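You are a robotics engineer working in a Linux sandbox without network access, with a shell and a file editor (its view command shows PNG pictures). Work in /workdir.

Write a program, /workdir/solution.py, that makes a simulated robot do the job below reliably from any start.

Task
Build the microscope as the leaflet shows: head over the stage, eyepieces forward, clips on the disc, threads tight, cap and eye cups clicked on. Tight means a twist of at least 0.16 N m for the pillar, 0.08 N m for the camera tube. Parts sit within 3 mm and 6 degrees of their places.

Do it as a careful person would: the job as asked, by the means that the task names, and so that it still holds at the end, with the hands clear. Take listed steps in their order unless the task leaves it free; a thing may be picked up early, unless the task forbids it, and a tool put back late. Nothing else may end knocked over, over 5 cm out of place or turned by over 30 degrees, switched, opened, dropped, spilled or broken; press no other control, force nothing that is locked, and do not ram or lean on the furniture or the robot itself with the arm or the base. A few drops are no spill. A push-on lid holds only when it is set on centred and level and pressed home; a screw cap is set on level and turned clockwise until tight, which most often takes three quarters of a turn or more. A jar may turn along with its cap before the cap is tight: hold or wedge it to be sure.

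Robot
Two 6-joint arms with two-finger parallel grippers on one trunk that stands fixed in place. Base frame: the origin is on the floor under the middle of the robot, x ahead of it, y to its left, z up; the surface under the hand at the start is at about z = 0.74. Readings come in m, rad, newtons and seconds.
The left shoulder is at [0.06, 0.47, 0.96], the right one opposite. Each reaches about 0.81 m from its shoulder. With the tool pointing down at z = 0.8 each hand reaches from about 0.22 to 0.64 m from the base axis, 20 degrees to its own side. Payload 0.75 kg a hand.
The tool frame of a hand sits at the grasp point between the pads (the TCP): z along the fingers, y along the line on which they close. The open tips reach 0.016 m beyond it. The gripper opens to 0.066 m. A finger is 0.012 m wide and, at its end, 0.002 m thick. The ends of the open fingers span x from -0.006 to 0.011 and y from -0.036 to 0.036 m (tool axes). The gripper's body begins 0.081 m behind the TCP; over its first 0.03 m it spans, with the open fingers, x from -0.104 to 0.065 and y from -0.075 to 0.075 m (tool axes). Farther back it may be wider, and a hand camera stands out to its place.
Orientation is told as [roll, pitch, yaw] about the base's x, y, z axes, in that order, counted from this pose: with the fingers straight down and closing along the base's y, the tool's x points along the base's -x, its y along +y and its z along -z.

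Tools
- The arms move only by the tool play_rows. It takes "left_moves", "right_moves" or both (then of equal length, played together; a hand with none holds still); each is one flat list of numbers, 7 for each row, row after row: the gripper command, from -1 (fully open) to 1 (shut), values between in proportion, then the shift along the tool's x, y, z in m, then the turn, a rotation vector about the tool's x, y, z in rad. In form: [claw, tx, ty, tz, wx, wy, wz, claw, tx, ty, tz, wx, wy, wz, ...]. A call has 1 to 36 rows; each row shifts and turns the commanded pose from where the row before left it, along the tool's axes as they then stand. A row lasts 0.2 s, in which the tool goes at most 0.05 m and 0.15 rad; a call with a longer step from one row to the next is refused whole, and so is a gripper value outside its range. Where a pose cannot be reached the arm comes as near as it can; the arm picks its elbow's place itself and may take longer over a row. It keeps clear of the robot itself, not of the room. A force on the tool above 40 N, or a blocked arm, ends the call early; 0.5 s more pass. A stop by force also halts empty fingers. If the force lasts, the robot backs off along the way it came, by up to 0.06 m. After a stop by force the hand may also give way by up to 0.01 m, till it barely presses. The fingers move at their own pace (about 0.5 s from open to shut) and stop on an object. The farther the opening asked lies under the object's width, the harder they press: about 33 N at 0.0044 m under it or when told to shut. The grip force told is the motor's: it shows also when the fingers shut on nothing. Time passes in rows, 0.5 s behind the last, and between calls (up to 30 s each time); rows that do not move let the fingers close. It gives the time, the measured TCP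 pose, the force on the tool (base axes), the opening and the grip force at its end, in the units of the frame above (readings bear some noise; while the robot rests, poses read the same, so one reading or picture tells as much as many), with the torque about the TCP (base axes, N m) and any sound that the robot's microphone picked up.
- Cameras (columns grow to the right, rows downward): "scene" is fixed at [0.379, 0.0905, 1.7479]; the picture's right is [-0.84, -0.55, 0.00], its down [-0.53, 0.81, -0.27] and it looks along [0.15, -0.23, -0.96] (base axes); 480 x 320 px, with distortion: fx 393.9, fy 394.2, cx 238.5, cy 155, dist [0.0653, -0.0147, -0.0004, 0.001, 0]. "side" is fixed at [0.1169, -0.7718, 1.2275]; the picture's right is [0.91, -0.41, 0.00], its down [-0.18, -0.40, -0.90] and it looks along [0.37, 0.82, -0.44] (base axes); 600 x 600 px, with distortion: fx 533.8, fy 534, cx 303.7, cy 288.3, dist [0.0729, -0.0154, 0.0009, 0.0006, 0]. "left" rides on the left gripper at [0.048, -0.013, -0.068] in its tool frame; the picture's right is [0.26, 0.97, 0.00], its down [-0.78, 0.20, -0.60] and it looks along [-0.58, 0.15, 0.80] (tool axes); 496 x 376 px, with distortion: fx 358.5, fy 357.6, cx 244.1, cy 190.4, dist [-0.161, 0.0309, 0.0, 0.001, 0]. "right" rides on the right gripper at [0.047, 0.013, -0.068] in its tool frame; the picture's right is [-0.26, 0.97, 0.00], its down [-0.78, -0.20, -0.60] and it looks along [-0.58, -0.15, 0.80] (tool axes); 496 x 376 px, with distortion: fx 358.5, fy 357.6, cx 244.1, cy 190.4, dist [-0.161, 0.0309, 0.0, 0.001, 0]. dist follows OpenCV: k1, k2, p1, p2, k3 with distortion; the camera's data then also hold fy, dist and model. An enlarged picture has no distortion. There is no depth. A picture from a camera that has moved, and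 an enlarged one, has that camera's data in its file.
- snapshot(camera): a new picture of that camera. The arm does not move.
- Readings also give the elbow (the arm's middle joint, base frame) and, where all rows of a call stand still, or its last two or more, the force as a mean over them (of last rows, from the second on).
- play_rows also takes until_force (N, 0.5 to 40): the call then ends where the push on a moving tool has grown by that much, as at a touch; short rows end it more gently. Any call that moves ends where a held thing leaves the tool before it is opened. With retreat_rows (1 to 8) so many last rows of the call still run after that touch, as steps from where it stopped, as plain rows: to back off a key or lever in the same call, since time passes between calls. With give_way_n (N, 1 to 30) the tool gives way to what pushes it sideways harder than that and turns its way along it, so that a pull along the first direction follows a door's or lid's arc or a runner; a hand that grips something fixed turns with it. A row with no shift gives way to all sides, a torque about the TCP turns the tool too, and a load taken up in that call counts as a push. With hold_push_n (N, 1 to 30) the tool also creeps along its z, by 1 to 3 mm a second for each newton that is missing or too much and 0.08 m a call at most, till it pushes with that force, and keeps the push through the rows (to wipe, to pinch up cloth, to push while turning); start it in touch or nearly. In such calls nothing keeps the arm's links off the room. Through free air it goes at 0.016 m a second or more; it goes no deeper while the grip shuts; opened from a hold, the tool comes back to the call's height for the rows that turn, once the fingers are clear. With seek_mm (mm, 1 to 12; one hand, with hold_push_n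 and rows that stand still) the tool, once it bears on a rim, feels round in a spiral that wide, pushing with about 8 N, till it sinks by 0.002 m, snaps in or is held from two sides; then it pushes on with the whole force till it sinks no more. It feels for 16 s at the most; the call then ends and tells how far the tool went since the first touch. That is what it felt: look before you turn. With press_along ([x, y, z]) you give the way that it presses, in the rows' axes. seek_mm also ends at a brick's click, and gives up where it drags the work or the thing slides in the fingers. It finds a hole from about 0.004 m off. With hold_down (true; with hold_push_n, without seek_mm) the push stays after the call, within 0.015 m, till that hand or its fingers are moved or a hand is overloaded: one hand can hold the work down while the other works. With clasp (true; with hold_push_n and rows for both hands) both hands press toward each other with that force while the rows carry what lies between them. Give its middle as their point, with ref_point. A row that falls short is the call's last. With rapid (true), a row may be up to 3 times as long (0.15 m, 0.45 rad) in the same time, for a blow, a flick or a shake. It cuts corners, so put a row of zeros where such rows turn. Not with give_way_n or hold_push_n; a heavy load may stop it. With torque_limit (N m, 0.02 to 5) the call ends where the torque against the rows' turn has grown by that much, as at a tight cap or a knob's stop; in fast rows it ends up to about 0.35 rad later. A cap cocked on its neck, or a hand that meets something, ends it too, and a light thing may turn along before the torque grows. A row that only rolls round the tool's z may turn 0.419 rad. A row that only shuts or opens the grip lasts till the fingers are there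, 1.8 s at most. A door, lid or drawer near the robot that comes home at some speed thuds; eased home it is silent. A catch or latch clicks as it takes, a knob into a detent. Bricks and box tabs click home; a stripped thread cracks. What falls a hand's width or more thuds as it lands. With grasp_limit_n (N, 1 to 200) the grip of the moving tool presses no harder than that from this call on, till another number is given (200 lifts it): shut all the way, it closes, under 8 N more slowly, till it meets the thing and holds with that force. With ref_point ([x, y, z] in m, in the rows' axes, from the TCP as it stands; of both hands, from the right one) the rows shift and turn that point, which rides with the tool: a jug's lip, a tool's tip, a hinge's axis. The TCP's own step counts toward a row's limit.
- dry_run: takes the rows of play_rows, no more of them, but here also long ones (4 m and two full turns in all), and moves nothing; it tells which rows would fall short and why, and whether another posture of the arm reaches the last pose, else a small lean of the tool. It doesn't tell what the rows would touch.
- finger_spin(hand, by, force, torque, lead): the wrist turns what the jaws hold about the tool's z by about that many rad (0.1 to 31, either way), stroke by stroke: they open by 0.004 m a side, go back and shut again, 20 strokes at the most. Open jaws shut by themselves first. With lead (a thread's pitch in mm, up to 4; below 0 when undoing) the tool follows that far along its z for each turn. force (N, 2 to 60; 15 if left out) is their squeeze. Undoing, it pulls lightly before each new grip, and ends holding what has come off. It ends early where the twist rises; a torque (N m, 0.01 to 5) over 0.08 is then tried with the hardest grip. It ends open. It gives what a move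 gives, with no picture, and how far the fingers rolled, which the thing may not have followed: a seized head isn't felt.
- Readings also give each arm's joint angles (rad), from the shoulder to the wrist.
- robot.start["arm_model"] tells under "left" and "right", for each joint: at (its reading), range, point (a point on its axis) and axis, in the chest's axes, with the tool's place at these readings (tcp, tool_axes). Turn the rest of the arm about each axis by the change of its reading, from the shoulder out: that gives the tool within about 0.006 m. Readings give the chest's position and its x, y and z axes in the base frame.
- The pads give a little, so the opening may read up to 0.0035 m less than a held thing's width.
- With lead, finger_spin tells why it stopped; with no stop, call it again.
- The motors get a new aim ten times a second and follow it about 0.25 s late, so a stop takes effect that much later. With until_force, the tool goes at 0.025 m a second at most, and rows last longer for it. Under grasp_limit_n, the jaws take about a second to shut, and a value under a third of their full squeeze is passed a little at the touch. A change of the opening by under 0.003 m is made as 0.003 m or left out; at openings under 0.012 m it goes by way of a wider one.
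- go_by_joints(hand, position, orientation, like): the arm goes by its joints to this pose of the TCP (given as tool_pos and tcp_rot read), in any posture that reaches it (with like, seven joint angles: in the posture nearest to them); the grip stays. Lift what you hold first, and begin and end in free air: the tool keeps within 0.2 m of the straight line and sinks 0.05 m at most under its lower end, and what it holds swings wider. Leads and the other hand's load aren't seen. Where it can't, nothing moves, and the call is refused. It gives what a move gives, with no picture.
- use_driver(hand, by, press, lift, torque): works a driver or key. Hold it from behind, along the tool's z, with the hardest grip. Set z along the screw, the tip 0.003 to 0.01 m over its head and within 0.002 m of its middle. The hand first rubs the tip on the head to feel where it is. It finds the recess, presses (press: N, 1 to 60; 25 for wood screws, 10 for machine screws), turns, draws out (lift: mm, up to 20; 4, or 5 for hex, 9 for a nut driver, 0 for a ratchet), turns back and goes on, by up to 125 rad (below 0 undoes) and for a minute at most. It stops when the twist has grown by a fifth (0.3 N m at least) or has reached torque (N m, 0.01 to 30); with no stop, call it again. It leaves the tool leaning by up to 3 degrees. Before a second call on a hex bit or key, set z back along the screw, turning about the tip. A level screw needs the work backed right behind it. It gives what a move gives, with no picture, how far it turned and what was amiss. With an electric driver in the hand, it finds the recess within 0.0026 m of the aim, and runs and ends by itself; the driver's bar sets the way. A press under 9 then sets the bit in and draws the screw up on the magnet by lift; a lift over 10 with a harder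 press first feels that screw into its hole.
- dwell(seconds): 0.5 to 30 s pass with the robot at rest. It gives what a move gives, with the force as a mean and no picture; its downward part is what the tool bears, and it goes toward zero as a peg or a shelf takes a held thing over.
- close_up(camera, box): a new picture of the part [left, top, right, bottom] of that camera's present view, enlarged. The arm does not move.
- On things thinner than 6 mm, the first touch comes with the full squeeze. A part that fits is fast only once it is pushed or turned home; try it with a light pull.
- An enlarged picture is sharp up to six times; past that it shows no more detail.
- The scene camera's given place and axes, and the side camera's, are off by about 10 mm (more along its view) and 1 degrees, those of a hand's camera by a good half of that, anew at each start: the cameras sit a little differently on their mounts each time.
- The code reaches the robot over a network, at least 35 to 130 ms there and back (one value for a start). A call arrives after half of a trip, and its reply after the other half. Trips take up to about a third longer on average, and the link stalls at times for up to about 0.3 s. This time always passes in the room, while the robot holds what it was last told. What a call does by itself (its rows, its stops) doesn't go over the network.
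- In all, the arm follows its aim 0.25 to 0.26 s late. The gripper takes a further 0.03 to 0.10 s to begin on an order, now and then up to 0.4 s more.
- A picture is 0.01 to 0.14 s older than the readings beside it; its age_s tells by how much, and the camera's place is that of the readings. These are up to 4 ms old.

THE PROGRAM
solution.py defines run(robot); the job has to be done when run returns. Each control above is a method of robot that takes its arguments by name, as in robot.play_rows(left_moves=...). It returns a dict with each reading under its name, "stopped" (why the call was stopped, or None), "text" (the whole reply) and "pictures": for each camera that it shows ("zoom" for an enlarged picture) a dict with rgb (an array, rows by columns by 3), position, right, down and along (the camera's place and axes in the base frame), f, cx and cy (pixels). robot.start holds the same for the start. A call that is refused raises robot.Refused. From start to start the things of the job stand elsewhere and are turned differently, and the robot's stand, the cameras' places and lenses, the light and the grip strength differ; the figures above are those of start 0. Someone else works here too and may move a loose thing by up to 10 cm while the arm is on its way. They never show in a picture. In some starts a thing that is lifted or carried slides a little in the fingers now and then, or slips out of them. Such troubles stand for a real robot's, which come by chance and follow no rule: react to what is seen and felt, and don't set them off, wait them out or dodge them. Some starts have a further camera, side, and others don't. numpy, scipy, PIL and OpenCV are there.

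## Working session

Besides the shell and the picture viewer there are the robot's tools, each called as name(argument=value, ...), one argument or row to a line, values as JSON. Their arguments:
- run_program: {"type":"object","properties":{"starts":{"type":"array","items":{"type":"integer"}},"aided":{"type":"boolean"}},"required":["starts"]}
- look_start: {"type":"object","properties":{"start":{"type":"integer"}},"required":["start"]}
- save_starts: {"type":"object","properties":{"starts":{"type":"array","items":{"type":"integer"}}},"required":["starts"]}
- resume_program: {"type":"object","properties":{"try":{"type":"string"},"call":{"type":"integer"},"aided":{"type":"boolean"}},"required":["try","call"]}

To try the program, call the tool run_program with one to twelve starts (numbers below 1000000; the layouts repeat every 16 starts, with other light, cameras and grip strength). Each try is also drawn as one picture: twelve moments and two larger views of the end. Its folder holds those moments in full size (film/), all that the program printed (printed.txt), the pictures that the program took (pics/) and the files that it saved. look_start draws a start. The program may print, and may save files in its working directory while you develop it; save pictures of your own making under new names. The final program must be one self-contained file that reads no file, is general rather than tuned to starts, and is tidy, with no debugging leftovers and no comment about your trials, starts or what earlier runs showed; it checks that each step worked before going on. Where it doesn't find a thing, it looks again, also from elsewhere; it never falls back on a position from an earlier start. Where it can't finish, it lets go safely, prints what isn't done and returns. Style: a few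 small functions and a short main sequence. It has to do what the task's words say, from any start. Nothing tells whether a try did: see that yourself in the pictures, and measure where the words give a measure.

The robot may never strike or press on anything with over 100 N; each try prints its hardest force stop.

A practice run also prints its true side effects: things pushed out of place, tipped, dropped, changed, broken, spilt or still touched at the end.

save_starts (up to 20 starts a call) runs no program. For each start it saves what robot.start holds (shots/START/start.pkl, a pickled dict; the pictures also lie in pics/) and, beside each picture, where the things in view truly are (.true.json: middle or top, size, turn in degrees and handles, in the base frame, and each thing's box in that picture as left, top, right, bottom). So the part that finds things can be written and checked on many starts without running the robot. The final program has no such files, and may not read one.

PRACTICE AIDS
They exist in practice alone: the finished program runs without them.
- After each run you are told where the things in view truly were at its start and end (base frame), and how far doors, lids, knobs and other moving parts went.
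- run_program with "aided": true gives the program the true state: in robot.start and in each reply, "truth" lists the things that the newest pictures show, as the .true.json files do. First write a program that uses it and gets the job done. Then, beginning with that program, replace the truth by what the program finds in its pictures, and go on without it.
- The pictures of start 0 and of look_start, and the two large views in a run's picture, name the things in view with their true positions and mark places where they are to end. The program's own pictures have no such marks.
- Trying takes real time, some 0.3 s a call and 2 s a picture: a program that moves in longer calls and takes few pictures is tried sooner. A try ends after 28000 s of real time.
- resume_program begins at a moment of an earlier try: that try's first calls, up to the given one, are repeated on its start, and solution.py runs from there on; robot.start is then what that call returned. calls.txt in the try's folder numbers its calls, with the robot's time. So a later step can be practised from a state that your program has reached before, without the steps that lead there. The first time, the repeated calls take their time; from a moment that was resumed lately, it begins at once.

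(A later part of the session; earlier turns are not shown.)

```bash
cd /workdir; cat src/c_vision.py
```

```text
# ---------------------------------------------------------------- fitting shapes to pictures

class View:
    """An undistorted picture and the pose of its camera."""

    def __init__(self, picture):
        axes = np.array([picture["right"], picture["down"], picture["along"]]).T
        self.T = frame(picture["position"], Rotation.from_matrix(axes).as_matrix())
        self.f, self.centre, self.rgb = picture["f"], np.array([picture["cx"], picture["cy"]]), picture["rgb"]
        self.size = np.array(self.rgb.shape[1::-1])

    @cached_property
    def image(self):
        return cv2.GaussianBlur(np.sqrt(self.rgb.astype(np.float32) + 6) * 16, (0, 0), 0.7)

    @cached_property
    def slopes(self):
        grey = cv2.GaussianBlur(self.image, (0, 0), 1.0).mean(2)
        g = np.stack([cv2.Sobel(grey, -1, 1, 0), cv2.Sobel(grey, -1, 0, 1)], -1) / 8
        return g / (np.linalg.norm(g, axis=2, keepdims=True) + 2)

    def pixels(self, X):
        return self.centre + self.f * X[..., :2] / np.maximum(X[..., 2:], 1e-4)


def first_hit(X, scene):
    """Depth and tone of the nearest face on the rays through the camera-frame points X."""
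    u = X[:, :2] / X[:, 2:]
    depth, tone = np.full(len(X), 9.0), np.full(len(X), -1.0)
    for mesh, T in scene:
        V, n = put(mesh.v, T), mesh.n @ T[:3, :3].T
        d = (n * V[mesh.f[:, 0]]).sum(1)
        facing = (d < 0) & (V[mesh.f, 2].min(1) > 0.004)
        if not facing.any():
            continue
        quad = (V[:, :2] / np.maximum(V[:, 2:], 1e-4))[mesh.f[facing]]
        low, high = quad.min(1), quad.max(1)
        near = np.flatnonzero(((u >= low.min(0)) & (u <= high.max(0))).all(1))
        x, y = u[near, :1], u[near, 1:]
        i, j = np.nonzero((x >= low[:, 0]) & (x <= high[:, 0]) & (y >= low[:, 1]) & (y <= high[:, 1]))
        a = quad[j] - u[near[i], None]
        b = np.roll(a, -1, 1)
        inside = (a[..., 0] * b[..., 1] - a[..., 1] * b[..., 0] <= 1e-14).all(1)
        i, j = near[i[inside]], np.flatnonzero(facing)[j[inside]]
        z = d[j] / ((n[j, :2] * u[i]).sum(1) + n[j, 2])
        np.minimum.at(depth, i, z)
        tone[i[z <= depth[i]]] = mesh.tone[j[z <= depth[i]]]
    return depth, tone


def normals(view, P, D, T):
    uv = view.pixels(put(P, T))
    d = view.pixels(put(P + 1e-4 * D, T)) - uv
    return uv, d[:, ::-1] * [-1, 1] / (np.linalg.norm(d, axis=1, keepdims=True) + 1e-12)


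def outline(view, mesh, T, others, count=400):
    """Visible edge points of a mesh: their places and directions in it, and the sign of the step in brightness."""
    V = put(mesh.v, T)
    a, b = (((mesh.n @ T[:3, :3].T) * V[mesh.f[:, 0]]).sum(1) < 0)[mesh.side].T
    uv = view.pixels(V[mesh.e])
    k = np.flatnonzero(((a != b) | (a & b & mesh.crease)) & (V[mesh.e, 2].min(1) > 0.01)
                       & ((uv.max(1) > 0) & (uv.min(1) < view.size)).all(1))
    if not len(k):
        return np.zeros((0, 3)), np.zeros((0, 3)), np.zeros(0)
    run = np.cumsum(np.linalg.norm(uv[k, 1] - uv[k, 0], axis=1))
    s = np.arange(0.5, run[-1], np.clip(run[-1] / count / 2, 2.5, 8))
    i = np.searchsorted(run, s)
    start, end = mesh.v[mesh.e[k[i]]].transpose(1, 0, 2)
    P = end + (start - end) * ((run[i] - s) / np.diff(np.r_[0, run])[i])[:, None]
    D = (end - start) / np.linalg.norm(end - start, axis=1, keepdims=True)
    uv, n = normals(view, P, D, T)
    seen = ((uv > 3) & (uv < view.size - 4)).all(1)
    P, D, n, crease = P[seen], D[seen], n[seen], mesh.crease[k[i]][seen]
    X = put(P, T)
    step = 0.6 * np.c_[n, np.zeros(len(n))] * X[:, 2:] / view.f
    z, tone = (a.reshape(2, -1) for a in first_hit(np.r_[X - step, X + step], [(mesh, T), *others]))
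    z = z - X[:, 2]
    keep = (z.max(0) > -0.0006) & (z.min(0) > -0.004) & (
        (tone[0] != tone[1]) | (abs(z[0] - z[1]) > 0.002) | crease & (abs(z).max(0) < 0.002))
    tone = np.where(tone < 0, 0.5, tone)
    sign = np.sign(tone[1] - tone[0]) * (abs(tone[1] - tone[0]) > 0.3) * (tone.min(0) < 0.2)
    return P[keep], D[keep], sign[keep]


def nearest_edges(view, uv, n, sign, reach):
    """The offset along each normal to the best picture edge nearby, and that edge's weight."""
    s = np.arange(-np.ceil(reach) - 1, np.ceil(reach) + 1.01, 0.5)
    lines = [uv[:, None] + s[:, None] * n[:, None] + side * n[:, None, ::-1] * [-1, 1] for side in (-1.5, 0, 1.5)]
    values = sum(cv2.remap(view.image, m.astype(np.float32), None, cv2.INTER_LINEAR, borderMode=cv2.BORDER_REPLICATE) for m in lines) / 3
    s, g = s[1:-1], values[:, 2:] - values[:, :-2]
    e = np.linalg.norm(g, axis=2) / 1.73 * (g.sum(2) * sign[:, None] >= 0)
    mid = e[:, 1:-1]
    score = ((mid >= e[:, :-2]) & (mid > e[:, 2:])) * np.sqrt(mid) * np.exp(-0.5 * (s[1:-1] / (0.6 * reach)) ** 2)
    i, j = np.arange(len(e)), score.argmax(1) + 1
    a, b, c = e[i, j - 1], e[i, j], e[i, j + 1]
    offset = np.clip(s[j] + 0.25 * (a - c) / np.minimum(a - 2 * b + c, -1e-6), -reach - 1, reach + 1)
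    return offset, (score.max(1) > 0) * b * b / (b * b + 16)


def fit(view, mesh, T, prior, spread, others=(), reaches=(8, 6, 4, 3, 2, 2, 1.5, 1.5)):
    """Refines a camera-frame pose on the picture's edges; also gives the share of the outline that is found."""
    stiffness = 1 / np.array(spread) ** 2
    for count, reach in enumerate(reaches):
        if count % 2 == 0:
            P, D, sign = outline(view, mesh, T, others)
        if len(P) < 12:
            return T, 0.0
        uv, n = normals(view, P, D, T)
        offset, strength = nearest_edges(view, uv, n, sign, reach)
        X = put(P, T)
        g = (np.c_[n, -(n * X[:, :2]).sum(1) / X[:, 2]] * view.f / X[:, 2:]) @ T[:3, :3]
        A, d = np.c_[g, np.cross(P, g)], np.zeros(6)
        pull = stiffness * twist(np.eye(4), inv(T) @ prior)
        for _ in range(5):
            w = 0.3 * strength / (1 + ((offset - A @ d) / (0.3 * reach)) ** 2) ** 2
            d = np.linalg.solve(A.T @ (A * w[:, None]) + np.diag(stiffness), A.T @ (w * offset) + pull)
        T = moved(T, d)
    return T, float(np.mean(strength * np.exp(-(offset - A @ d) ** 2 / 2)))


def slide(view, mesh, T, span, others=(), give=None):
    """Slides the outline over the picture by up to span pixels; gives the best overlay's pose and score.

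    The camera is taken to have turned; with give, the thing to have shifted, by so much more easily along each of its axes."""
    P, D, sign = outline(view, mesh, T, others, 150)
    if len(P) < 12:
        return T, 0.0
    uv, n = normals(view, P, D, T)
    slopes, total = np.pad(view.slopes, ((span, span), (span, span), (0, 0))), 0
    for (u, v), normal, s in zip(np.rint(uv).astype(int), n.astype(np.float32), sign):
        c = slopes[v:v + 2 * span + 1, u:u + 2 * span + 1] @ normal
        c = np.maximum(c * float(s), 0) * 1.26 if s else abs(c)
        total = total + c * c * c
    step = np.array(np.unravel_index(total.argmax(), total.shape))[::-1] - span
    a = put(P, T).mean(0)
    b = np.r_[a[:2] / a[2] + step / view.f, 1]
    if give is None:
        return frame(R=rot(np.cross(a, b) / np.linalg.norm(a) / np.linalg.norm(b))) @ T, total.max() / len(uv)
    across = np.c_[np.eye(2), -b[:2]]
    return T @ frame(np.linalg.pinv(across @ (T[:3, :3] * give)) @ across @ -a * give), total.max() / len(uv)


def search(view, mesh, starts, spread, others, span):
    """The best of the fits that begin at these poses or up to span (m) beside them; the first pose is the likeliest."""
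    found, give = [], np.array(spread[:3]) + 0.15 * max(spread[:3])
    for start in starts:
        pixels = int(np.clip(view.f * span / np.linalg.norm(put(mesh.middle, start)), 4, 60))
        for T in (start, slide(view, mesh, start, pixels, others, give)[0]):
            T, quality = fit(view, mesh, T, start, spread, others, (6, 5, 4, 3, 2, 2, 1.5, 1.5))
            found.append((quality - 0.04 * (start is not starts[0]) - 2 * np.linalg.norm((T - start)[:3, 3]), T, quality))
    return max(found, key=lambda option: option[0])[1:]
```

```bash
cd /workdir; cat src/d_arm.py src/e_room.py
```

```text
# ---------------------------------------------------------------- one arm

STIFFNESS = np.array([200.0, 200.0, 500.0, 90.0, 140.0, 30.0])
LEARNING = np.array([0.15, 0.4, 0.25, 0.0, 0.1, 0.0])
OPEN = 0.066
MASS = {"pillar": 0.25, "arm": 0.35, "head": 0.55, "camera": 0.06, "eyepiece": 0.04}
LIFTABLE, SPARE = 12.0, 0.45


class Trouble(Exception):
    """A step did not come out as it should."""


class Arm:
    """Moves the true tool: it allows for the errors of the readings and for the friction in the joints."""

    def __init__(self, robot, name):
        self.robot, self.name, start = robot, name, robot.start
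        self.shoulder = np.add(start["chest position"], start["arm_model"][name]["point"][1])
        self.mirror = np.array([-1, 1, 1, -1, 1, -1]) if name == "left" else np.ones(6)
        self.errors = np.zeros(18)
        self.way = np.ones(6)
        self.lag = np.zeros((2, 6))
        self.claw, self.held, self.hold, self.course, self.sounds = -1.0, None, None, None, 0
        self.note(start)
        self.aim = self.reading
        self.picture_box = [0, 0, *start["pictures"][name]["rgb"].shape[1::-1]]
        self.last_view = View(start["pictures"][name])
        self.mount = self.given_mount = inv(self.reading) @ self.last_view.T

    def note(self, reply):
        get = lambda key: np.array(reply[f"{self.name}_{key}"])
        self.reading = frame(get("tool_pos"), Rotation.from_euler("xyz", get("tcp_rot")).as_matrix() @ DOWN_AXES)
        rough = get("joint angles")[[0, 1, 3, 4, 5, 6]] * self.mirror + [0, KINK, -KINK, 0, 0, 0]
        fine = inverse(self.shoulder, self.reading, rough)
        self.q = rough if fine is None or abs(fine - rough).max() > 0.006 else (fine + rough) / 2
        self.gap, self.force, self.torque = float(get("finger_gap")), get("ft_force"), get("torque")
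        self.reply = reply
        self.sounds += "click" in reply["text"] or "snap" in reply["text"]

    def burden(self, q):
        """The moment of the held part's weight about each joint."""
        if self.held is None:
            return np.zeros(6)
        T, axes, places = forward(self.shoulder, q)
        return (np.cross(put(self.held.mesh.middle, T @ self.hold) - places, -9.8 * MASS.get(self.held.kind, 0.02) * UP) * axes).sum(1)

    def overload(self, q, thing):
        """By how many N m the arm and this load outweigh what the shoulder can raise; it can still hold and lower more."""
        reach = np.hypot(*(forward(self.shoulder, q)[0][:2, 3] - self.shoulder[:2]))
        return weight(self.shoulder, q)[1] + 9.8 * reach * MASS.get(thing and thing.kind, 0) - LIFTABLE

    def bias(self, q, errors):
        return errors[:6] + np.r_[0, errors[[6, 7, 8, 8]], 0] * (weight(self.shoulder, q) + self.burden(q))

    def pose(self, q=None, errors=None):
        """Where the tool truly is at these joint readings."""
        q, errors = self.q if q is None else q, self.errors if errors is None else errors
        return moved(forward(self.shoulder + errors[9:12], q + self.bias(q, errors))[0], errors[12:])

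    def joints(self, T):
        """The joint readings that put the tool at T, or None where it cannot be."""
        true = inverse(self.shoulder + self.errors[9:12], T @ inv(moved(np.eye(4), self.errors[12:])))
        if true is None:
            return None
        q = true - self.bias(true - self.errors[:6], self.errors)
        return q if (q > LOW).all() and (q < HIGH).all() else None

    def posture(self, T):
        if (q := self.joints(T)) is None:
            raise Trouble(f"a place is out of the {self.name} arm's reach")
        return q

    def trail(self, q, way):
        """How far each joint rests from its command after moving this way."""
        own, burden = weight(self.shoulder, q), self.burden(q)
        middle = np.array([0, 0.16, 0.07, 0, 0, 0]) * abs(own)
        half = [0.07, 0, 0, 0.03, 0.08, 0.03] + np.array([0, 0.125, 0.055, 0, 0, 0]) * abs(own + burden)
        return np.radians(middle - way * half) + burden / STIFFNESS + np.where(way > 0, *self.lag)

    def send(self, commands, **options):
        """Plays rows through these commanded joint angles; tells whether they all ran."""
        rows, aim = [], self.aim
        for q in commands:
            step = twist(np.eye(4), inv(aim) @ forward(self.shoulder, q)[0])
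            pieces = 1 + int(max(np.linalg.norm(step[:3]) / 0.048, np.linalg.norm(step[3:]) / 0.145))
            start = aim
            for k in range(1, pieces + 1):
                goal = moved(start, step * k / pieces)
                rows.append([self.claw, *twist(np.eye(4), inv(aim) @ goal)])
                aim = goal
        return self.play(rows, **options)

    def play(self, rows, **options):
        for k in range(0, len(rows), 36):
            self.note(self.robot.play_rows(**{self.name + "_moves": np.ravel(rows[k:k + 36]).tolist()}, **options))
            if self.reply["stopped"]:
                self.aim = self.reading
                if self.held is not None and self.held.kind != "cup" and "left the tool" in self.reply["stopped"]:
                    raise self.loss()
                return False
            if "out of reach" in self.reply["text"]:
                self.jump(self.q)
                return False
            for row in rows[k:k + 36]:
                self.aim = moved(self.aim, row[1:])
        return True

    def loss(self):
        """Notes that the held part is gone."""
        lost, self.held = self.held, None
        lost.T = self.pose() @ self.hold
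        return Trouble(f"the {lost.kind} slipped out of the fingers")

    def follow(self, path, learn=False, **options):
        """Goes through these joint readings, taking up the joints' slack wherever one turns back."""
        commands, last = [], self.q
        for q in path:
            way = np.where(abs(q - last) > 0.0012, np.sign(q - last), self.way)
            if way[1] != self.way[1]:
                commands.append(last - self.trail(last, way))
            self.way, last = way, q
            commands.append(q - self.trail(q, way))
        done = self.send(commands, **options)
        if done and learn:
            self.lag[(self.way < 0).astype(int), np.arange(6)] += LEARNING * np.clip(self.q - last, -0.01, 0.01)
        return done

    def sweep(self, *stops):
        """Goes from stop to stop in joint space."""
        path, last = [], self.q
        for q in stops:
            length = np.linalg.norm(self.pose(q)[:3, 3] - self.pose(last)[:3, 3])
            toil = (last - q)[1] * (max(self.overload(last, self.held), self.overload(q, self.held)) > -0.8)
            count = 1 + int(max(abs(q - last).max() / 0.09, length / 0.035, toil / 0.012))
            path += list(np.linspace(last, q, count + 1)[1:])
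            last = q
        if not self.follow(path, learn=True):
            raise Trouble(f"the {self.name} arm was stopped on its way")

    def line(self, *goals, pace=0.012, **options):
        """Goes straight from tool pose to tool pose, by at most pace per row."""
        start, path = self.pose(), [self.q]
        for goal in goals:
            step = twist(np.eye(4), inv(start) @ goal)
            count = 1 + int(max(np.linalg.norm(step[:3]), 0.2 * np.linalg.norm(step[3:])) / pace)
            for k in range(1, count + 1):
                path.append(self.posture(moved(start, step * k / count)))
                if abs(path[-1] - path[-2]).max() > 2:
                    raise Trouble(f"the {self.name} wrist is at its end")
            start = goal
        return self.follow(path[1:], **options)

    def lift(self, height):
        """Raises the tool: straight up, or by the elbow alone where the shoulder cannot."""
        _, axes, places = forward(self.shoulder, self.q)
        way = np.cross(axes[2], places[4] - places[2]) if self.overload(self.q, self.held) > SPARE else UP
        self.line(shifted(self.pose(), height * way / way[2]), pace=0.005)

    def slant(self, goal, direction, slope=0.3):
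        """Sets the course of a feed: a line to the goal, so slanted that waist, shoulder and elbow never have to turn back on it."""
        waist, shoulder, elbow = np.linalg.inv(jacobian(self.shoulder, self.posture(goal)))[:3, :3]
        steer = np.array([waist, elbow, direction])
        sideways, rates = np.linalg.inv(steer)[:, :2], steer[:2] @ direction
        way = np.where(rates > [0, 0.2], 1, -1)
        most = rates[1] - shoulder @ direction / (shoulder @ sideways[:, 1]) if rates[1] > 0.2 else np.inf
        wanted = way * np.maximum(way * rates, slope / np.linalg.norm(sideways, axis=0))
        line = direction + sideways @ (np.minimum(wanted, [np.inf, abs(most) / 2]) - rates)
        self.course = line, steer, way, abs(most)
        return line

    def run_up(self, goal, direction, distance, slope=0.3):
        """Goes down the course to the start of a feed."""
        line = self.slant(goal, direction, slope)
        return self.line(*[shifted(goal, -d * line) for d in (distance + 0.01, distance)], pace=0.006, learn=True)

    def shift(self, step):
        return self.play([[self.claw, *(step @ self.aim[:3, :3]), 0, 0, 0]])

    def softness(self, direction):
        """How far the tool gives way for each newton."""
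        return ((direction @ jacobian(self.shoulder, self.q)[:3]) ** 2 / STIFFNESS).sum()

    def feed(self, goal, point=np.zeros(3), short=0.0, pace=0.001):
        """Steers a point of the tool down the course to its goal, or short of it, till it meets something; gives what it misses by."""
        line, steer, way, most = self.course
        lost, free, miss = 0.0, self.force, put(point, goal) - put(point, self.pose())
        while miss @ steer[2] > short + pace / 2 and lost < 0.004 + 6 * self.softness(steer[2]):
            left = miss @ steer[2]
            step = np.clip(left / 4, pace, 4 * pace)
            turns = steer[:2] @ (step * line + 0.7 * np.clip(miss - left * line, -0.003, 0.003))
            if not self.shift(np.linalg.solve(steer, [*np.minimum(way * np.maximum(way * turns, 0), [np.inf, most * step]), step])):
                break
            miss = put(point, goal) - put(point, self.pose())
            gain = left - miss @ steer[2]
            lost = lost + step - gain if gain < 0.3 * step else 0.0
            if (free - self.force) @ steer[2] > 10:
                break
        if lost > 0.002 and not self.reply["stopped"]:
            self.shift(-lost * line)
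        return miss

    def drive(self, direction, depth, force, goal=None, enough=0.0):
        """Pushes ahead till it is that deep, clicks or bears this force, and shakes if that is not deep enough; gives how far it got."""
        start, heard = self.pose(), self.sounds
        offset, across = self.q - inverse(self.shoulder, self.aim, self.q), np.cross(direction, [0, 1, 0])
        got, push, step, stalls = 0.0, 0.0, 0.0015, 0
        while got < depth and stalls < 2 + 6 * (got < enough) and self.sounds == heard:
            guide = start if goal is None or got < 0.008 else shifted(goal, direction * ((start - goal)[:3, 3] @ direction))
            shake = min(0.002, 0.0005 * stalls) * (stalls > 1) * rot(2.4 * stalls * direction) @ across
            q = self.joints(shifted(guide, (got + step) * direction + shake))
            if q is None:
                break
            J = jacobian(self.shoulder, q)
            rates = np.linalg.solve(J, np.r_[direction + shake / 0.001, 0, 0, 0])
            edge, other = self.trail(q, np.sign(rates)), self.trail(q, -np.sign(rates))
            offset = np.where((abs(offset - edge) > 0.4 * abs(other - edge)) & (abs(rates) > 0.25), edge, offset)
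            if not self.send([q - offset + J[:3].T @ direction * push / STIFFNESS]):
                break
            gain = (self.pose() - start)[:3, 3] @ direction - got
            got += max(gain, 0)
            if gain < 0.4 * step:
                push, step, stalls = min(force, 1.3 * push + 1.5), 0.0015, stalls + (push >= force)
            else:
                push, stalls = max(0, push - gain / self.softness(direction)), 0
                step = np.clip(min(got, depth - got) / 4, 0.0015, 0.008)
        self.send([self.q - offset])
        self.way = np.where(offset > self.trail(self.q, np.zeros(6)), -1, 1)
        return got

    def jump(self, q):
        """Goes by the joints through free air, which also makes the commanded pose known."""
        T = forward(self.shoulder, q)[0]
        like = np.insert((q - [0, KINK, -KINK, 0, 0, 0]) * self.mirror, 2, 0)
        angles = Rotation.from_matrix(T[:3, :3] @ DOWN_AXES).as_euler("xyz")
        with contextlib.suppress(self.robot.Refused):
            self.note(self.robot.go_by_joints(hand=self.name, position=T[:3, 3].tolist(), orientation=angles.tolist(), like=like.tolist()))
            self.aim = T

    def open(self, gap=OPEN):
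        self.claw = float(np.clip(1 - gap / 0.033, -1, 1))
        self.play([[self.claw, 0, 0, 0, 0, 0, 0]] * 2)

    def shut(self, force):
        self.claw = 1.0
        self.play([[1, 0, 0, 0, 0, 0, 0]] * 6, grasp_limit_n=force)

    def look(self):
        """A picture from the hand, with the camera's true pose."""
        reply = self.robot.close_up(camera=self.name, box=self.picture_box)
        view = View(reply["pictures"]["zoom"])
        self.q = self.q + np.linalg.solve(jacobian(self.shoulder, self.q), twist(self.reading, view.T @ inv(self.given_mount)))
        self.reading, view.T = view.T @ inv(self.given_mount), self.pose() @ self.mount
        self.last_view = view
        return view


# ---------------------------------------------------------------- things, free space and ways through it

TABLE = 0.74
ROUND = set(SHAPES) - {"base", "rest", "head", "arm", "clip"}
HOLDERS = {"rest": [("eyepiece", (0, y, 0.004), 0) for y in (-0.019, -0.079)] + [("clip", (0, y, 0.008), np.pi) for y in (0.04, 0.086)],
           "foot": [("pillar", (0, 0, 0.008), 0)], "cradle": [("camera", (0, 0, 0.002), 0)]}


class Thing:
    """A part or holder and its pose; it rides on the holder that it stands in or on the part that it has been fitted to."""

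    def __init__(self, kind, T):
        self.kind, self.T, self.mesh, self.parent, self.riders = kind, T, SHAPES[kind], None, []
        self.match, self.tries = np.inf, 0

    @property
    def fitted(self):
        return self.parent is not None and self.parent.kind not in HOLDERS

    def move_to(self, T):
        for rider in self.riders:
            rider.move_to(T @ inv(self.T) @ rider.T)
        self.T = T

    def join(self, parent):
        if self.parent is not None:
            self.parent.riders.remove(self)
        if parent is not None:
            parent.riders.append(self)
        self.parent = parent


def heavy(thing):
    return thing is not None and MASS.get(thing.kind, 0) > 0.2


def solid_points(spacing, *sections):
    """Points on a solid that is given by sections (x0, x1, y0, y1, z at x0, z at x1)."""
    return Mesh(loft([[(x1, y0, z1), (x1, y1, z1), (x0, y1, z0), (x0, y0, z0)] for x0, x1, y0, y1, z0, z1 in sections], BLACK)).cloud(spacing)


FINGER = np.r_[solid_points(0.005, (-23, 15, 5, 23, -34, -34), (-5, 5, 0, 2, 16, 16)),
               solid_points(0.012, (-30, 23, 6, 28, -78, -78), (-30, 23, 6, 28, -52, -52), (-23, 15, 5, 23, -34, -34))]
PALM = np.r_[solid_points(0.014, (-36, 29, -75, 75, -118, -118), (-30, 23, -75, 75, -78, -78)),
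             solid_points(0.012, (38, 61, -24, 24, -90, -80), (38, 52, -24, 24, -76, -66)),
             solid_points(0.014, (-115, -76, -26, 26, -129, -145), (-101, -40, -26, 26, -94, -118))]


def hand_points(arm, q, gap):
    """Points on the hand and forearm, each with a radius; the fingertips come first."""
    T, (_, _, at_joint) = arm.pose(q), forward(arm.shoulder, q + arm.errors[:6])
    finger = FINGER[np.argsort(-FINGER[:, 2])] + [0, gap / 2, 0]
    near = put(np.r_[np.stack([finger, finger * [1, -1, 1]], 1).reshape(-1, 3), PALM], T)
    links = np.r_[np.linspace(put(-0.125 * UP, T), at_joint[4], 4), np.linspace(at_joint[4], at_joint[2], 9)]
    return np.r_[near, links], np.repeat([0, 0.01, 0.045], [2 * len(FINGER), len(PALM), len(links)])


TIPS = 2 * int((FINGER[:, 2] > -0.004).sum())


def step_aside(arm, q, rng):
    """A posture near this one: swung about the wrist, drawn back and raised, or changed at random."""
    overloaded, near = arm.overload(q, arm.held) > SPARE, None
    if rng.random() < 0.25 + 0.6 * overloaded:
        raised = q - np.eye(6)[2] * overloaded * rng.random() * max(0, q[2] - 0.22)
        R = rot([*rng.uniform(-0.15, 0.15, 2), 0]) @ rot(rng.uniform(-1.3, 1.3) * UP) @ forward(arm.shoulder, q)[0][:3, :3]
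        near = inverse(arm.shoulder, frame(forward(arm.shoulder, raised)[2][4] + HAND * R[:, 2], R), q)
    elif rng.random() < 0.5:
        back, rise = rng.uniform(0, 0.12, 2) * rng.integers(2, size=2) + 0.01
        near = arm.joints(shifted(arm.pose(q) @ frame(-back * UP), rise * UP))
    if near is not None and (near > LOW + [0, 0, 0.08, 0, 0.12, 0]).all() and (near < HIGH).all() and abs(near - q).max() < 1.6:
        return near
    step = rng.uniform(0.05, 0.5) * rng.normal([0, -0.6, 0, 0, 0, 0], [0.5, 0.5, 0.8, 0.7, 0.7, 0.7])
    return np.clip(q + step * [1, not overloaded, 1, 1, 1, 1], LOW + [0, 0, 0.25, 0, 0.15, 0], HIGH)


def route(arm, goal, passable):
    """The shortest chain of passable legs that is found as two trees of postures grow from the ends, or None."""
    rng, outward, inward, tried = np.random.default_rng(int(arm.reply["clock"])), [[arm.q]], [[goal]], set()
    length = lambda chain: np.linalg.norm(np.diff(chain, axis=0) * [2, 2, 1.3, 0.6, 0.6, 0.3], axis=1).sum()
    for growth in (0, 12, 12, 16, 24, 32, 48, 64):
        for _ in range(growth):
            ahead, behind = (tree[int(len(tree) * rng.random() ** 2)] for tree in (outward, inward))
            a, b = step_aside(arm, ahead[-1], rng), step_aside(arm, behind[0], rng)
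            outward += [ahead + [a]] * passable(ahead[-1], a)
            inward += [[b] + behind] * passable(b, behind[0])
        pairs = set(itertools.product(range(len(outward)), range(len(inward)))) - tried
        for i, j in sorted(pairs, key=lambda pair: length(outward[pair[0]] + inward[pair[1]]))[:100]:
            tried.add((i, j))
            if passable(outward[i][-1], inward[j][0]):
                return outward[i][1:] + inward[j]


class Room:
    """The things on the table and the two arms."""

    def __init__(self, robot):
        self.robot, self.things = robot, []
        self.right_edge, self.left_edge, self.scene_error = -0.26, 0.18, 0.0
        self.arms = [Arm(robot, name) for name in ("right", "left")]

    def all(self, kind):
        return [thing for thing in self.things if thing.kind == kind]

    def one(self, kind):
        return self.all(kind)[0]

    def but(self, *things):
        return [thing for thing in self.things if thing not in things]

    def other(self, arm):
        return self.arms[arm is self.arms[0]]

    def space(self, points, radii, things, spared=()):
        """The least distance of these balls from the furniture and the things; fingertips may come near the spared ones."""
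        x, y, z = (points - [np.mean([arm.errors[9] for arm in self.arms]), 0, 0]).T
        furniture = np.minimum.reduce([z - TABLE + 0.006 * (np.arange(len(z)) < TIPS) * bool(spared),
                                       np.maximum(x - 0.19, z - 0.84),
                                       np.maximum((0.765 - x) * 0.88 + (z - TABLE) * 0.47, z - 1.03),
                                       np.maximum.reduce([self.left_edge - y, 0.42 - x, z - TABLE - 0.025])])
        least = min(0.06, (furniture - radii).min())
        for thing in things:
            first, room_for = (TIPS, np.maximum(radii[TIPS:] - 0.007, 0)) if thing in spared else (0, radii)
            local, tree = put(points[first:], inv(thing.T)), thing.mesh.tree
            near = np.linalg.norm(np.maximum(0, np.maximum(tree.mins - local, local - tree.maxes)), axis=1) - room_for < least
            if near.any():
                least = min(least, (tree.query(local[near])[0] - room_for[near]).min())
        return least

    def clearance(self, arm, q, gap=None, things=None, spared=(), load=None, alone=True):
        """The free space round the arm at these joint readings, and round the load (points in the tool frame)."""
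        points, radii = hand_points(arm, q, arm.gap if gap is None else gap)
        if load is not None:
            points, radii = np.r_[points, put(load, arm.pose(q))], np.r_[radii, np.zeros(len(load))]
        least = self.space(points, radii, things or self.but(arm.held), spared)
        other = self.other(arm)
        if not alone and np.linalg.norm(other.reading[:3, 3] - points[0]) < 0.5:
            theirs, their_radii = hand_points(other, other.q, other.gap)
            distance, k = cKDTree(theirs).query(points)
            least = min(least, (distance - radii - their_radii[k]).min() - 0.01)
        return least

    def travel(self, arm, goal, margin=0.03):
        """Takes the arm and its load to these joint readings, round whatever stands between."""
        load = None if arm.held is None else put(arm.held.mesh.coarse, arm.hold)
        room_at = lambda q: self.clearance(arm, q, load=load, alone=False)
        lean = lambda q: np.arccos(min(1, (arm.pose(q) @ arm.hold)[2, 2])) if heavy(arm.held) else 0
        ends = [(arm.pose(q)[:3, 3], room_at(q)) for q in (arm.q, goal)]

        def free(q):
            tip, least = arm.pose(q)[:3, 3], margin / ease
            return lean(q) < 0.35 * ease + max(lean(arm.q), lean(goal)) \
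                and room_at(q) >= min(least, *(space + 5 * least * np.linalg.norm(tip - end) - 0.002 for end, space in ends))

        def passable(a, b):
            path = np.linspace(a, b, 2 + int(abs((b - a) * [2, 2, 1.3, 1, 1, 0.6]).max() / 0.05))[1:]
            return bool(b[1] > a[1] - 0.001 or all(arm.overload(q, arm.held) < SPARE + 0.05 * (ease - 1) for q in path)) \
                and all(free(q) for first in (3, 1, 2, 0) for q in path[first::4])

        for ease in (1, 1.5, 2.3, 3.5):
            if stops := route(arm, goal, passable):
                return arm.sweep(*stops)
        raise Trouble(f"no free way for the {arm.name} arm")

    def home(self, arm):
        side = np.sign(arm.shoulder[1])
        return inverse(arm.shoulder, tool([0.24, 0.7 * side, 1.06], 0.8 * side, 0.1))

    def park(self, arm):
        if abs(arm.q - self.home(arm)).max() > 0.1:
            self.travel(arm, self.home(arm))
            arm.jump(self.home(arm))

    def scene(self, view, arm=None, but=None):
        """Everything that may hide something else from this camera, in its frame."""
        world = inv(view.T)
        meshes = [(t.mesh, world @ t.T) for t in self.but(but, arm and arm.held)]
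        if arm is not None:
            meshes.append((fingers(arm.gap), inv(arm.mount)))
            if arm.held not in (None, but):
                meshes.append((arm.held.mesh, inv(arm.mount) @ arm.hold))
        return meshes


def strain(q):
    """How awkward a posture is: nearly stretched, with the wrist nearly straight or wound up."""
    if q is None or q[2] < 0.36 or q[4] < 0.24 or (q > HIGH - 0.05).any() or (q < LOW + 0.05).any():
        return np.inf
    return (0.6 / q[2]) ** 2 + (0.3 / q[4]) ** 2 + 0.1 * q[3] ** 2 + 0.04 * q[5] ** 2


def sights(room, arm, point, near, far, margin):
    """Easy and free postures from which the hand's camera looks at a point."""
    rng, outward = np.random.default_rng(int(arm.reply["clock"])), np.arctan2(*(point - arm.shoulder)[1::-1])
    for _ in range(2000):
        camera = tool(point, outward + rng.uniform(-1.2, 1.2), rng.uniform(0.3, 1.05), rng.uniform(-1.3, 1.3) + np.pi / 2)
        q = arm.joints(camera @ frame(-rng.uniform(near, far) * UP) @ inv(arm.mount))
        if strain(q) < 2.5 and room.clearance(arm, q) > margin:
            yield q
```

```bash
cd /workdir; cat src/f_calib.py src/g_survey.py
```

```text
# ---------------------------------------------------------------- calibration of an arm on the microscope's base

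ERROR_SPREAD = np.r_[[0.05] * 6, 0.003, 0.003, 0.008, [0.02] * 3, [0.005] * 3, [0.015] * 3]
FINGERTIPS = (0.0039, 0.0, 0.0)
BASE_MARKS = np.array([(x, y, 0.02) for x in (-0.1, 0, 0.1) for y in (-0.07, 0.07)])


def viewpoints(room, arm, count):
    """Postures, as unlike as can be, from which the hand's camera sees the base."""
    found = list(itertools.islice(sights(room, arm, put(0.02 * UP, room.one("base").T), 0.2, 0.34, 0.055), 120))
    chosen = [min(found, key=strain)]
    while len(chosen) < count:
        chosen.append(max(found, key=lambda q: min(np.linalg.norm((q - c) * [2, 2, 1.5, 1, 1, 0.7]) for c in chosen)))
    order = chosen[:1]
    while len(order) < count:
        order.append(min((q for q in chosen if not any(q is o for o in order)), key=lambda q: abs(q - order[-1]).sum()))
    return order


def solve_errors(arm, base, sightings):
    """Fits the arm's errors to the base's poses as its camera saw them; gives each sighting's misfit in pixels."""
    def misfits(errors):
        pairs = [(put(BASE_MARKS, inv(arm.pose(q, errors) @ arm.mount) @ base.T), put(BASE_MARKS, T)) for q, T in sightings]
        return np.array([310 * (a[:, :2] / a[:, 2:] - b[:, :2] / b[:, 2:]).ravel() for a, b in pairs])

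    def residuals(x):
        errors = x * ERROR_SPREAD
        return np.r_[np.arcsinh(misfits(errors) / 1.5).ravel() * 1.5, x]

    arm.errors = least_squares(residuals, arm.errors / ERROR_SPREAD + 1e-3, max_nfev=25).x * ERROR_SPREAD
    return np.sqrt((misfits(arm.errors) ** 2).mean(1))


def find_fingers(arm, views):
    """The camera's pose on the tool, from the fingers' outline: they alone stay dark in every picture."""
    view = copy.copy(views[0])
    view.__dict__.pop("slopes", None)
    bright = np.sort([v.image for v in views], axis=0)[-2]
    level = cv2.threshold(bright.mean(2).clip(0, 255).astype(np.uint8), 0, 255, cv2.THRESH_OTSU)[0]
    view.image = bright.clip(level - 12, level + 12)
    mesh, usual, tries = fingers(arm.gap), inv(moved(np.eye(4), arm.errors[12:]) @ arm.mount) @ frame(FINGERTIPS), []
    mesh.crease[:] = False
    for depth in np.arange(-0.006, 0.007, 0.003):
        start = shifted(usual, depth * UP)
        start = shifted(start, put(0.01 * UP, slide(view, mesh, start, 30)[0]) - put(0.01 * UP, start))
        tries.append(fit(view, mesh, start, usual, [0.004] * 3 + [0.005] * 3, reaches=(8, 8, 6, 6, 4, 4, 3, 3, 2, 2)))
    T, quality = max(tries, key=lambda found: found[1])
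    if quality < 0.4:
        raise Trouble(f"the {arm.name} fingers were not recognised")
    return inv(T)


def calibrate(room, arm):
    """Finds the errors of the arm's readings and the true place of its camera."""
    base, views, sightings = room.one("base"), [], []
    for q in viewpoints(room, arm, 9):
        room.travel(arm, q, 0.05)
        view = arm.look()
        views.append(view)
        others = room.scene(view, arm, base)
        T = slide(view, base.mesh, inv(view.T) @ base.T, 70 if len(sightings) < 4 else 30, others)[0]
        for _ in range(2):
            others = [(m, T @ inv(base.T) @ view.T @ U) for m, U in room.scene(view, None, base)] + others[-1:]
            T, quality = fit(view, base.mesh, T, T, [0.02] * 3 + [0.1] * 3, others, (10, 8, 6, 5, 4, 3, 2, 2, 1.5, 1.5))
        if quality > 0.4:
            sightings.append((arm.q, T))
            misfit = solve_errors(arm, base, sightings)
    if len(sightings) < 6 or np.sort(misfit)[5] > 2:
        raise Trouble(f"the {arm.name} camera did not recognise the base")
    mount = find_fingers(arm, views)
    arm.errors[12:] = twist(np.eye(4), moved(np.eye(4), arm.errors[12:]) @ arm.mount @ inv(mount))
    arm.mount = mount


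# ---------------------------------------------------------------- finding the things with the scene camera

AREA = np.array([[0.17, -0.38], [0.8, 0.42]])
FLAT = [0.02, 0.02, 1e-4, 1e-4, 1e-4, 0.1]
SHADES = {"disc": 1.45, "tube": 1.0, "collar": 0.45, "cap": 0.43, "cup": 0.24}


def overview(room):
    """A plan view of the work place at 1 mm a pixel, joined from enlarged parts of the scene camera's picture."""
    whole = View(room.robot.start["pictures"]["scene"])
    x, y, z = whole.T[:3, 3]
    size = np.rint(1000 * (AREA[1] - AREA[0])[::-1]).astype(int)
    plan_view = View({"position": [x, y, z], "right": [0, -1, 0], "down": [-1, 0, 0], "along": -UP, "f": 1000 * (z - TABLE),
                      "cx": 1000 * (AREA[1, 1] - y), "cy": 1000 * (AREA[1, 0] - x), "rgb": np.zeros((*size[::-1], 3), np.uint8)})
    grid = np.array([(a, b, TABLE) for a in np.linspace(*AREA[:, 0], 12) for b in np.linspace(*AREA[:, 1], 12)])
    wanted = np.clip(whole.pixels(put(grid, inv(whole.T))), 0, whole.size)
    tile = whole.size * whole.f / plan_view.f * 1.1
    low, high = np.maximum(wanted.min(0) - 3, 0), np.minimum(wanted.max(0) + 3, whole.size)
    rays = lambda view: view.T[:3, :3] @ [[1, 0, -view.centre[0]], [0, 1, -view.centre[1]], [0, 0, view.f]]
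    for corner in itertools.product(*map(np.linspace, low, high - tile, np.ceil((high - low) / (tile - 5)).astype(int))):
        if ((wanted > corner) & (wanted < corner + tile)).all(1).any():
            part = View(room.robot.close_up(camera="scene", box=[int(a) for a in (*corner, *corner + tile)])["pictures"]["zoom"])
            cv2.warpPerspective(part.rgb, np.linalg.solve(rays(plan_view), rays(part)), size, plan_view.rgb, borderMode=cv2.BORDER_TRANSPARENT)
    plan_view.T[2, 3] += room.scene_error
    return plan_view


def blank(view, thing):
    """Takes a thing that has been found out of the further search."""
    for rings, _ in thing.mesh.placed(inv(view.T) @ thing.T):
        hull = cv2.convexHull(view.pixels(rings.reshape(-1, 3)).astype(np.int32))
        cv2.fillConvexPoly(view.slopes, hull, (0, 0))
        cv2.polylines(view.slopes, [hull], True, (0, 0), 5)


def shade(view, mesh, T):
    """How bright a shape's patch of the picture is beside the table."""
    u, v = np.clip(view.pixels(put(mesh.tree.data, T)).astype(int), 0, view.size - 1).T
    return (np.median(view.rgb[v, u]) + 1) / np.median(view.rgb[200:600, 200:700])


def hunt(view, kind, mesh, headings):
    """The best fit of a shape that stands anywhere on the table, and its quality."""
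    tiles = itertools.product(np.arange(0.23, 0.78, 0.08), np.arange(-0.31, 0.3, 0.08), [TABLE])
    peaks = [slide(view, mesh, inv(view.T) @ yawed(p, np.radians(a)), 42, give=np.array([1, 1, 0])) for p in tiles for a in headings]
    fits = [search(view, mesh, [T], unspun(kind, FLAT), [], 0.006) for T, _ in sorted(peaks, key=lambda peak: -peak[1])[:12]]
    T, quality = max(fits, key=lambda found: found[1] - 0.4 * (kind in SHADES and abs(np.log(shade(view, mesh, found[0]) / SHADES[kind]))))
    return view.T @ T, quality


def find(view, thing):
    """Searches the table for a thing with what it holds; tells whether it was found."""
    mesh = Mesh(*thing.mesh.solids, *(solid for rider in thing.riders if not rider.fitted for solid in rider.mesh.placed(inv(thing.T) @ rider.T)))
    for headings in [[0]] if thing.kind in ROUND else [range(-30, 31, 5), range(0, 360, 5)]:
        T, quality = hunt(view, thing.kind, mesh, headings)
        if quality > 0.42:
            thing.move_to(T)
            return True
    return False


def review(room):
    """Looks over the table, and searches it for each loose thing that is not seen as it was seen last."""
    view, lost = overview(room), []
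    for thing in room.things:
        if thing.parent is None and (thing.match == np.inf or locate(room, None, thing, view, FLAT) < thing.match - 0.1):
            lost.append(thing)
    for thing in room.things:
        if thing not in lost and thing.parent not in lost:
            blank(view, thing)
    for thing in lost:
        if find(view, thing):
            thing.match = locate(room, None, thing, view, FLAT)
            for part in (thing, *thing.riders):
                blank(view, part)
    return [thing for thing in room.things if thing.parent is None and thing.match == np.inf]


def survey(room):
    """Lists the things and finds them; the size of the base in the picture tells the scene camera's true height."""
    for kind in ("base", "rest", "head", "arm", "foot", "cradle", "disc", "cap", "cup", "cup", "collar", "tube"):
        holder = Thing(kind, frame((-1, 0, TABLE)))
        room.things.append(holder)
        for part, place, heading in HOLDERS.get(kind, ()):
            room.things.append(Thing(part, holder.T @ yawed(place, heading)))
            room.things[-1].join(holder)
    base, view = room.one("base"), overview(room)
    base.T = hunt(view, "base", base.mesh, range(-45, 46, 5))[0]
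    if locate(room, None, base, view, [0.02, 0.02, 0.05, 1e-4, 1e-4, 0.1]) > 0.6:
        room.scene_error = TABLE - base.T[2, 3]
    missing = review(room) and review(room)
    if missing:
        raise Trouble("not found: " + ", ".join(thing.kind for thing in missing))
    room.left_edge = max(0.18, room.one("head").T[1, 3] + 0.055)
    room.right_edge = min(thing.T[1, 3] for thing in room.things)
```

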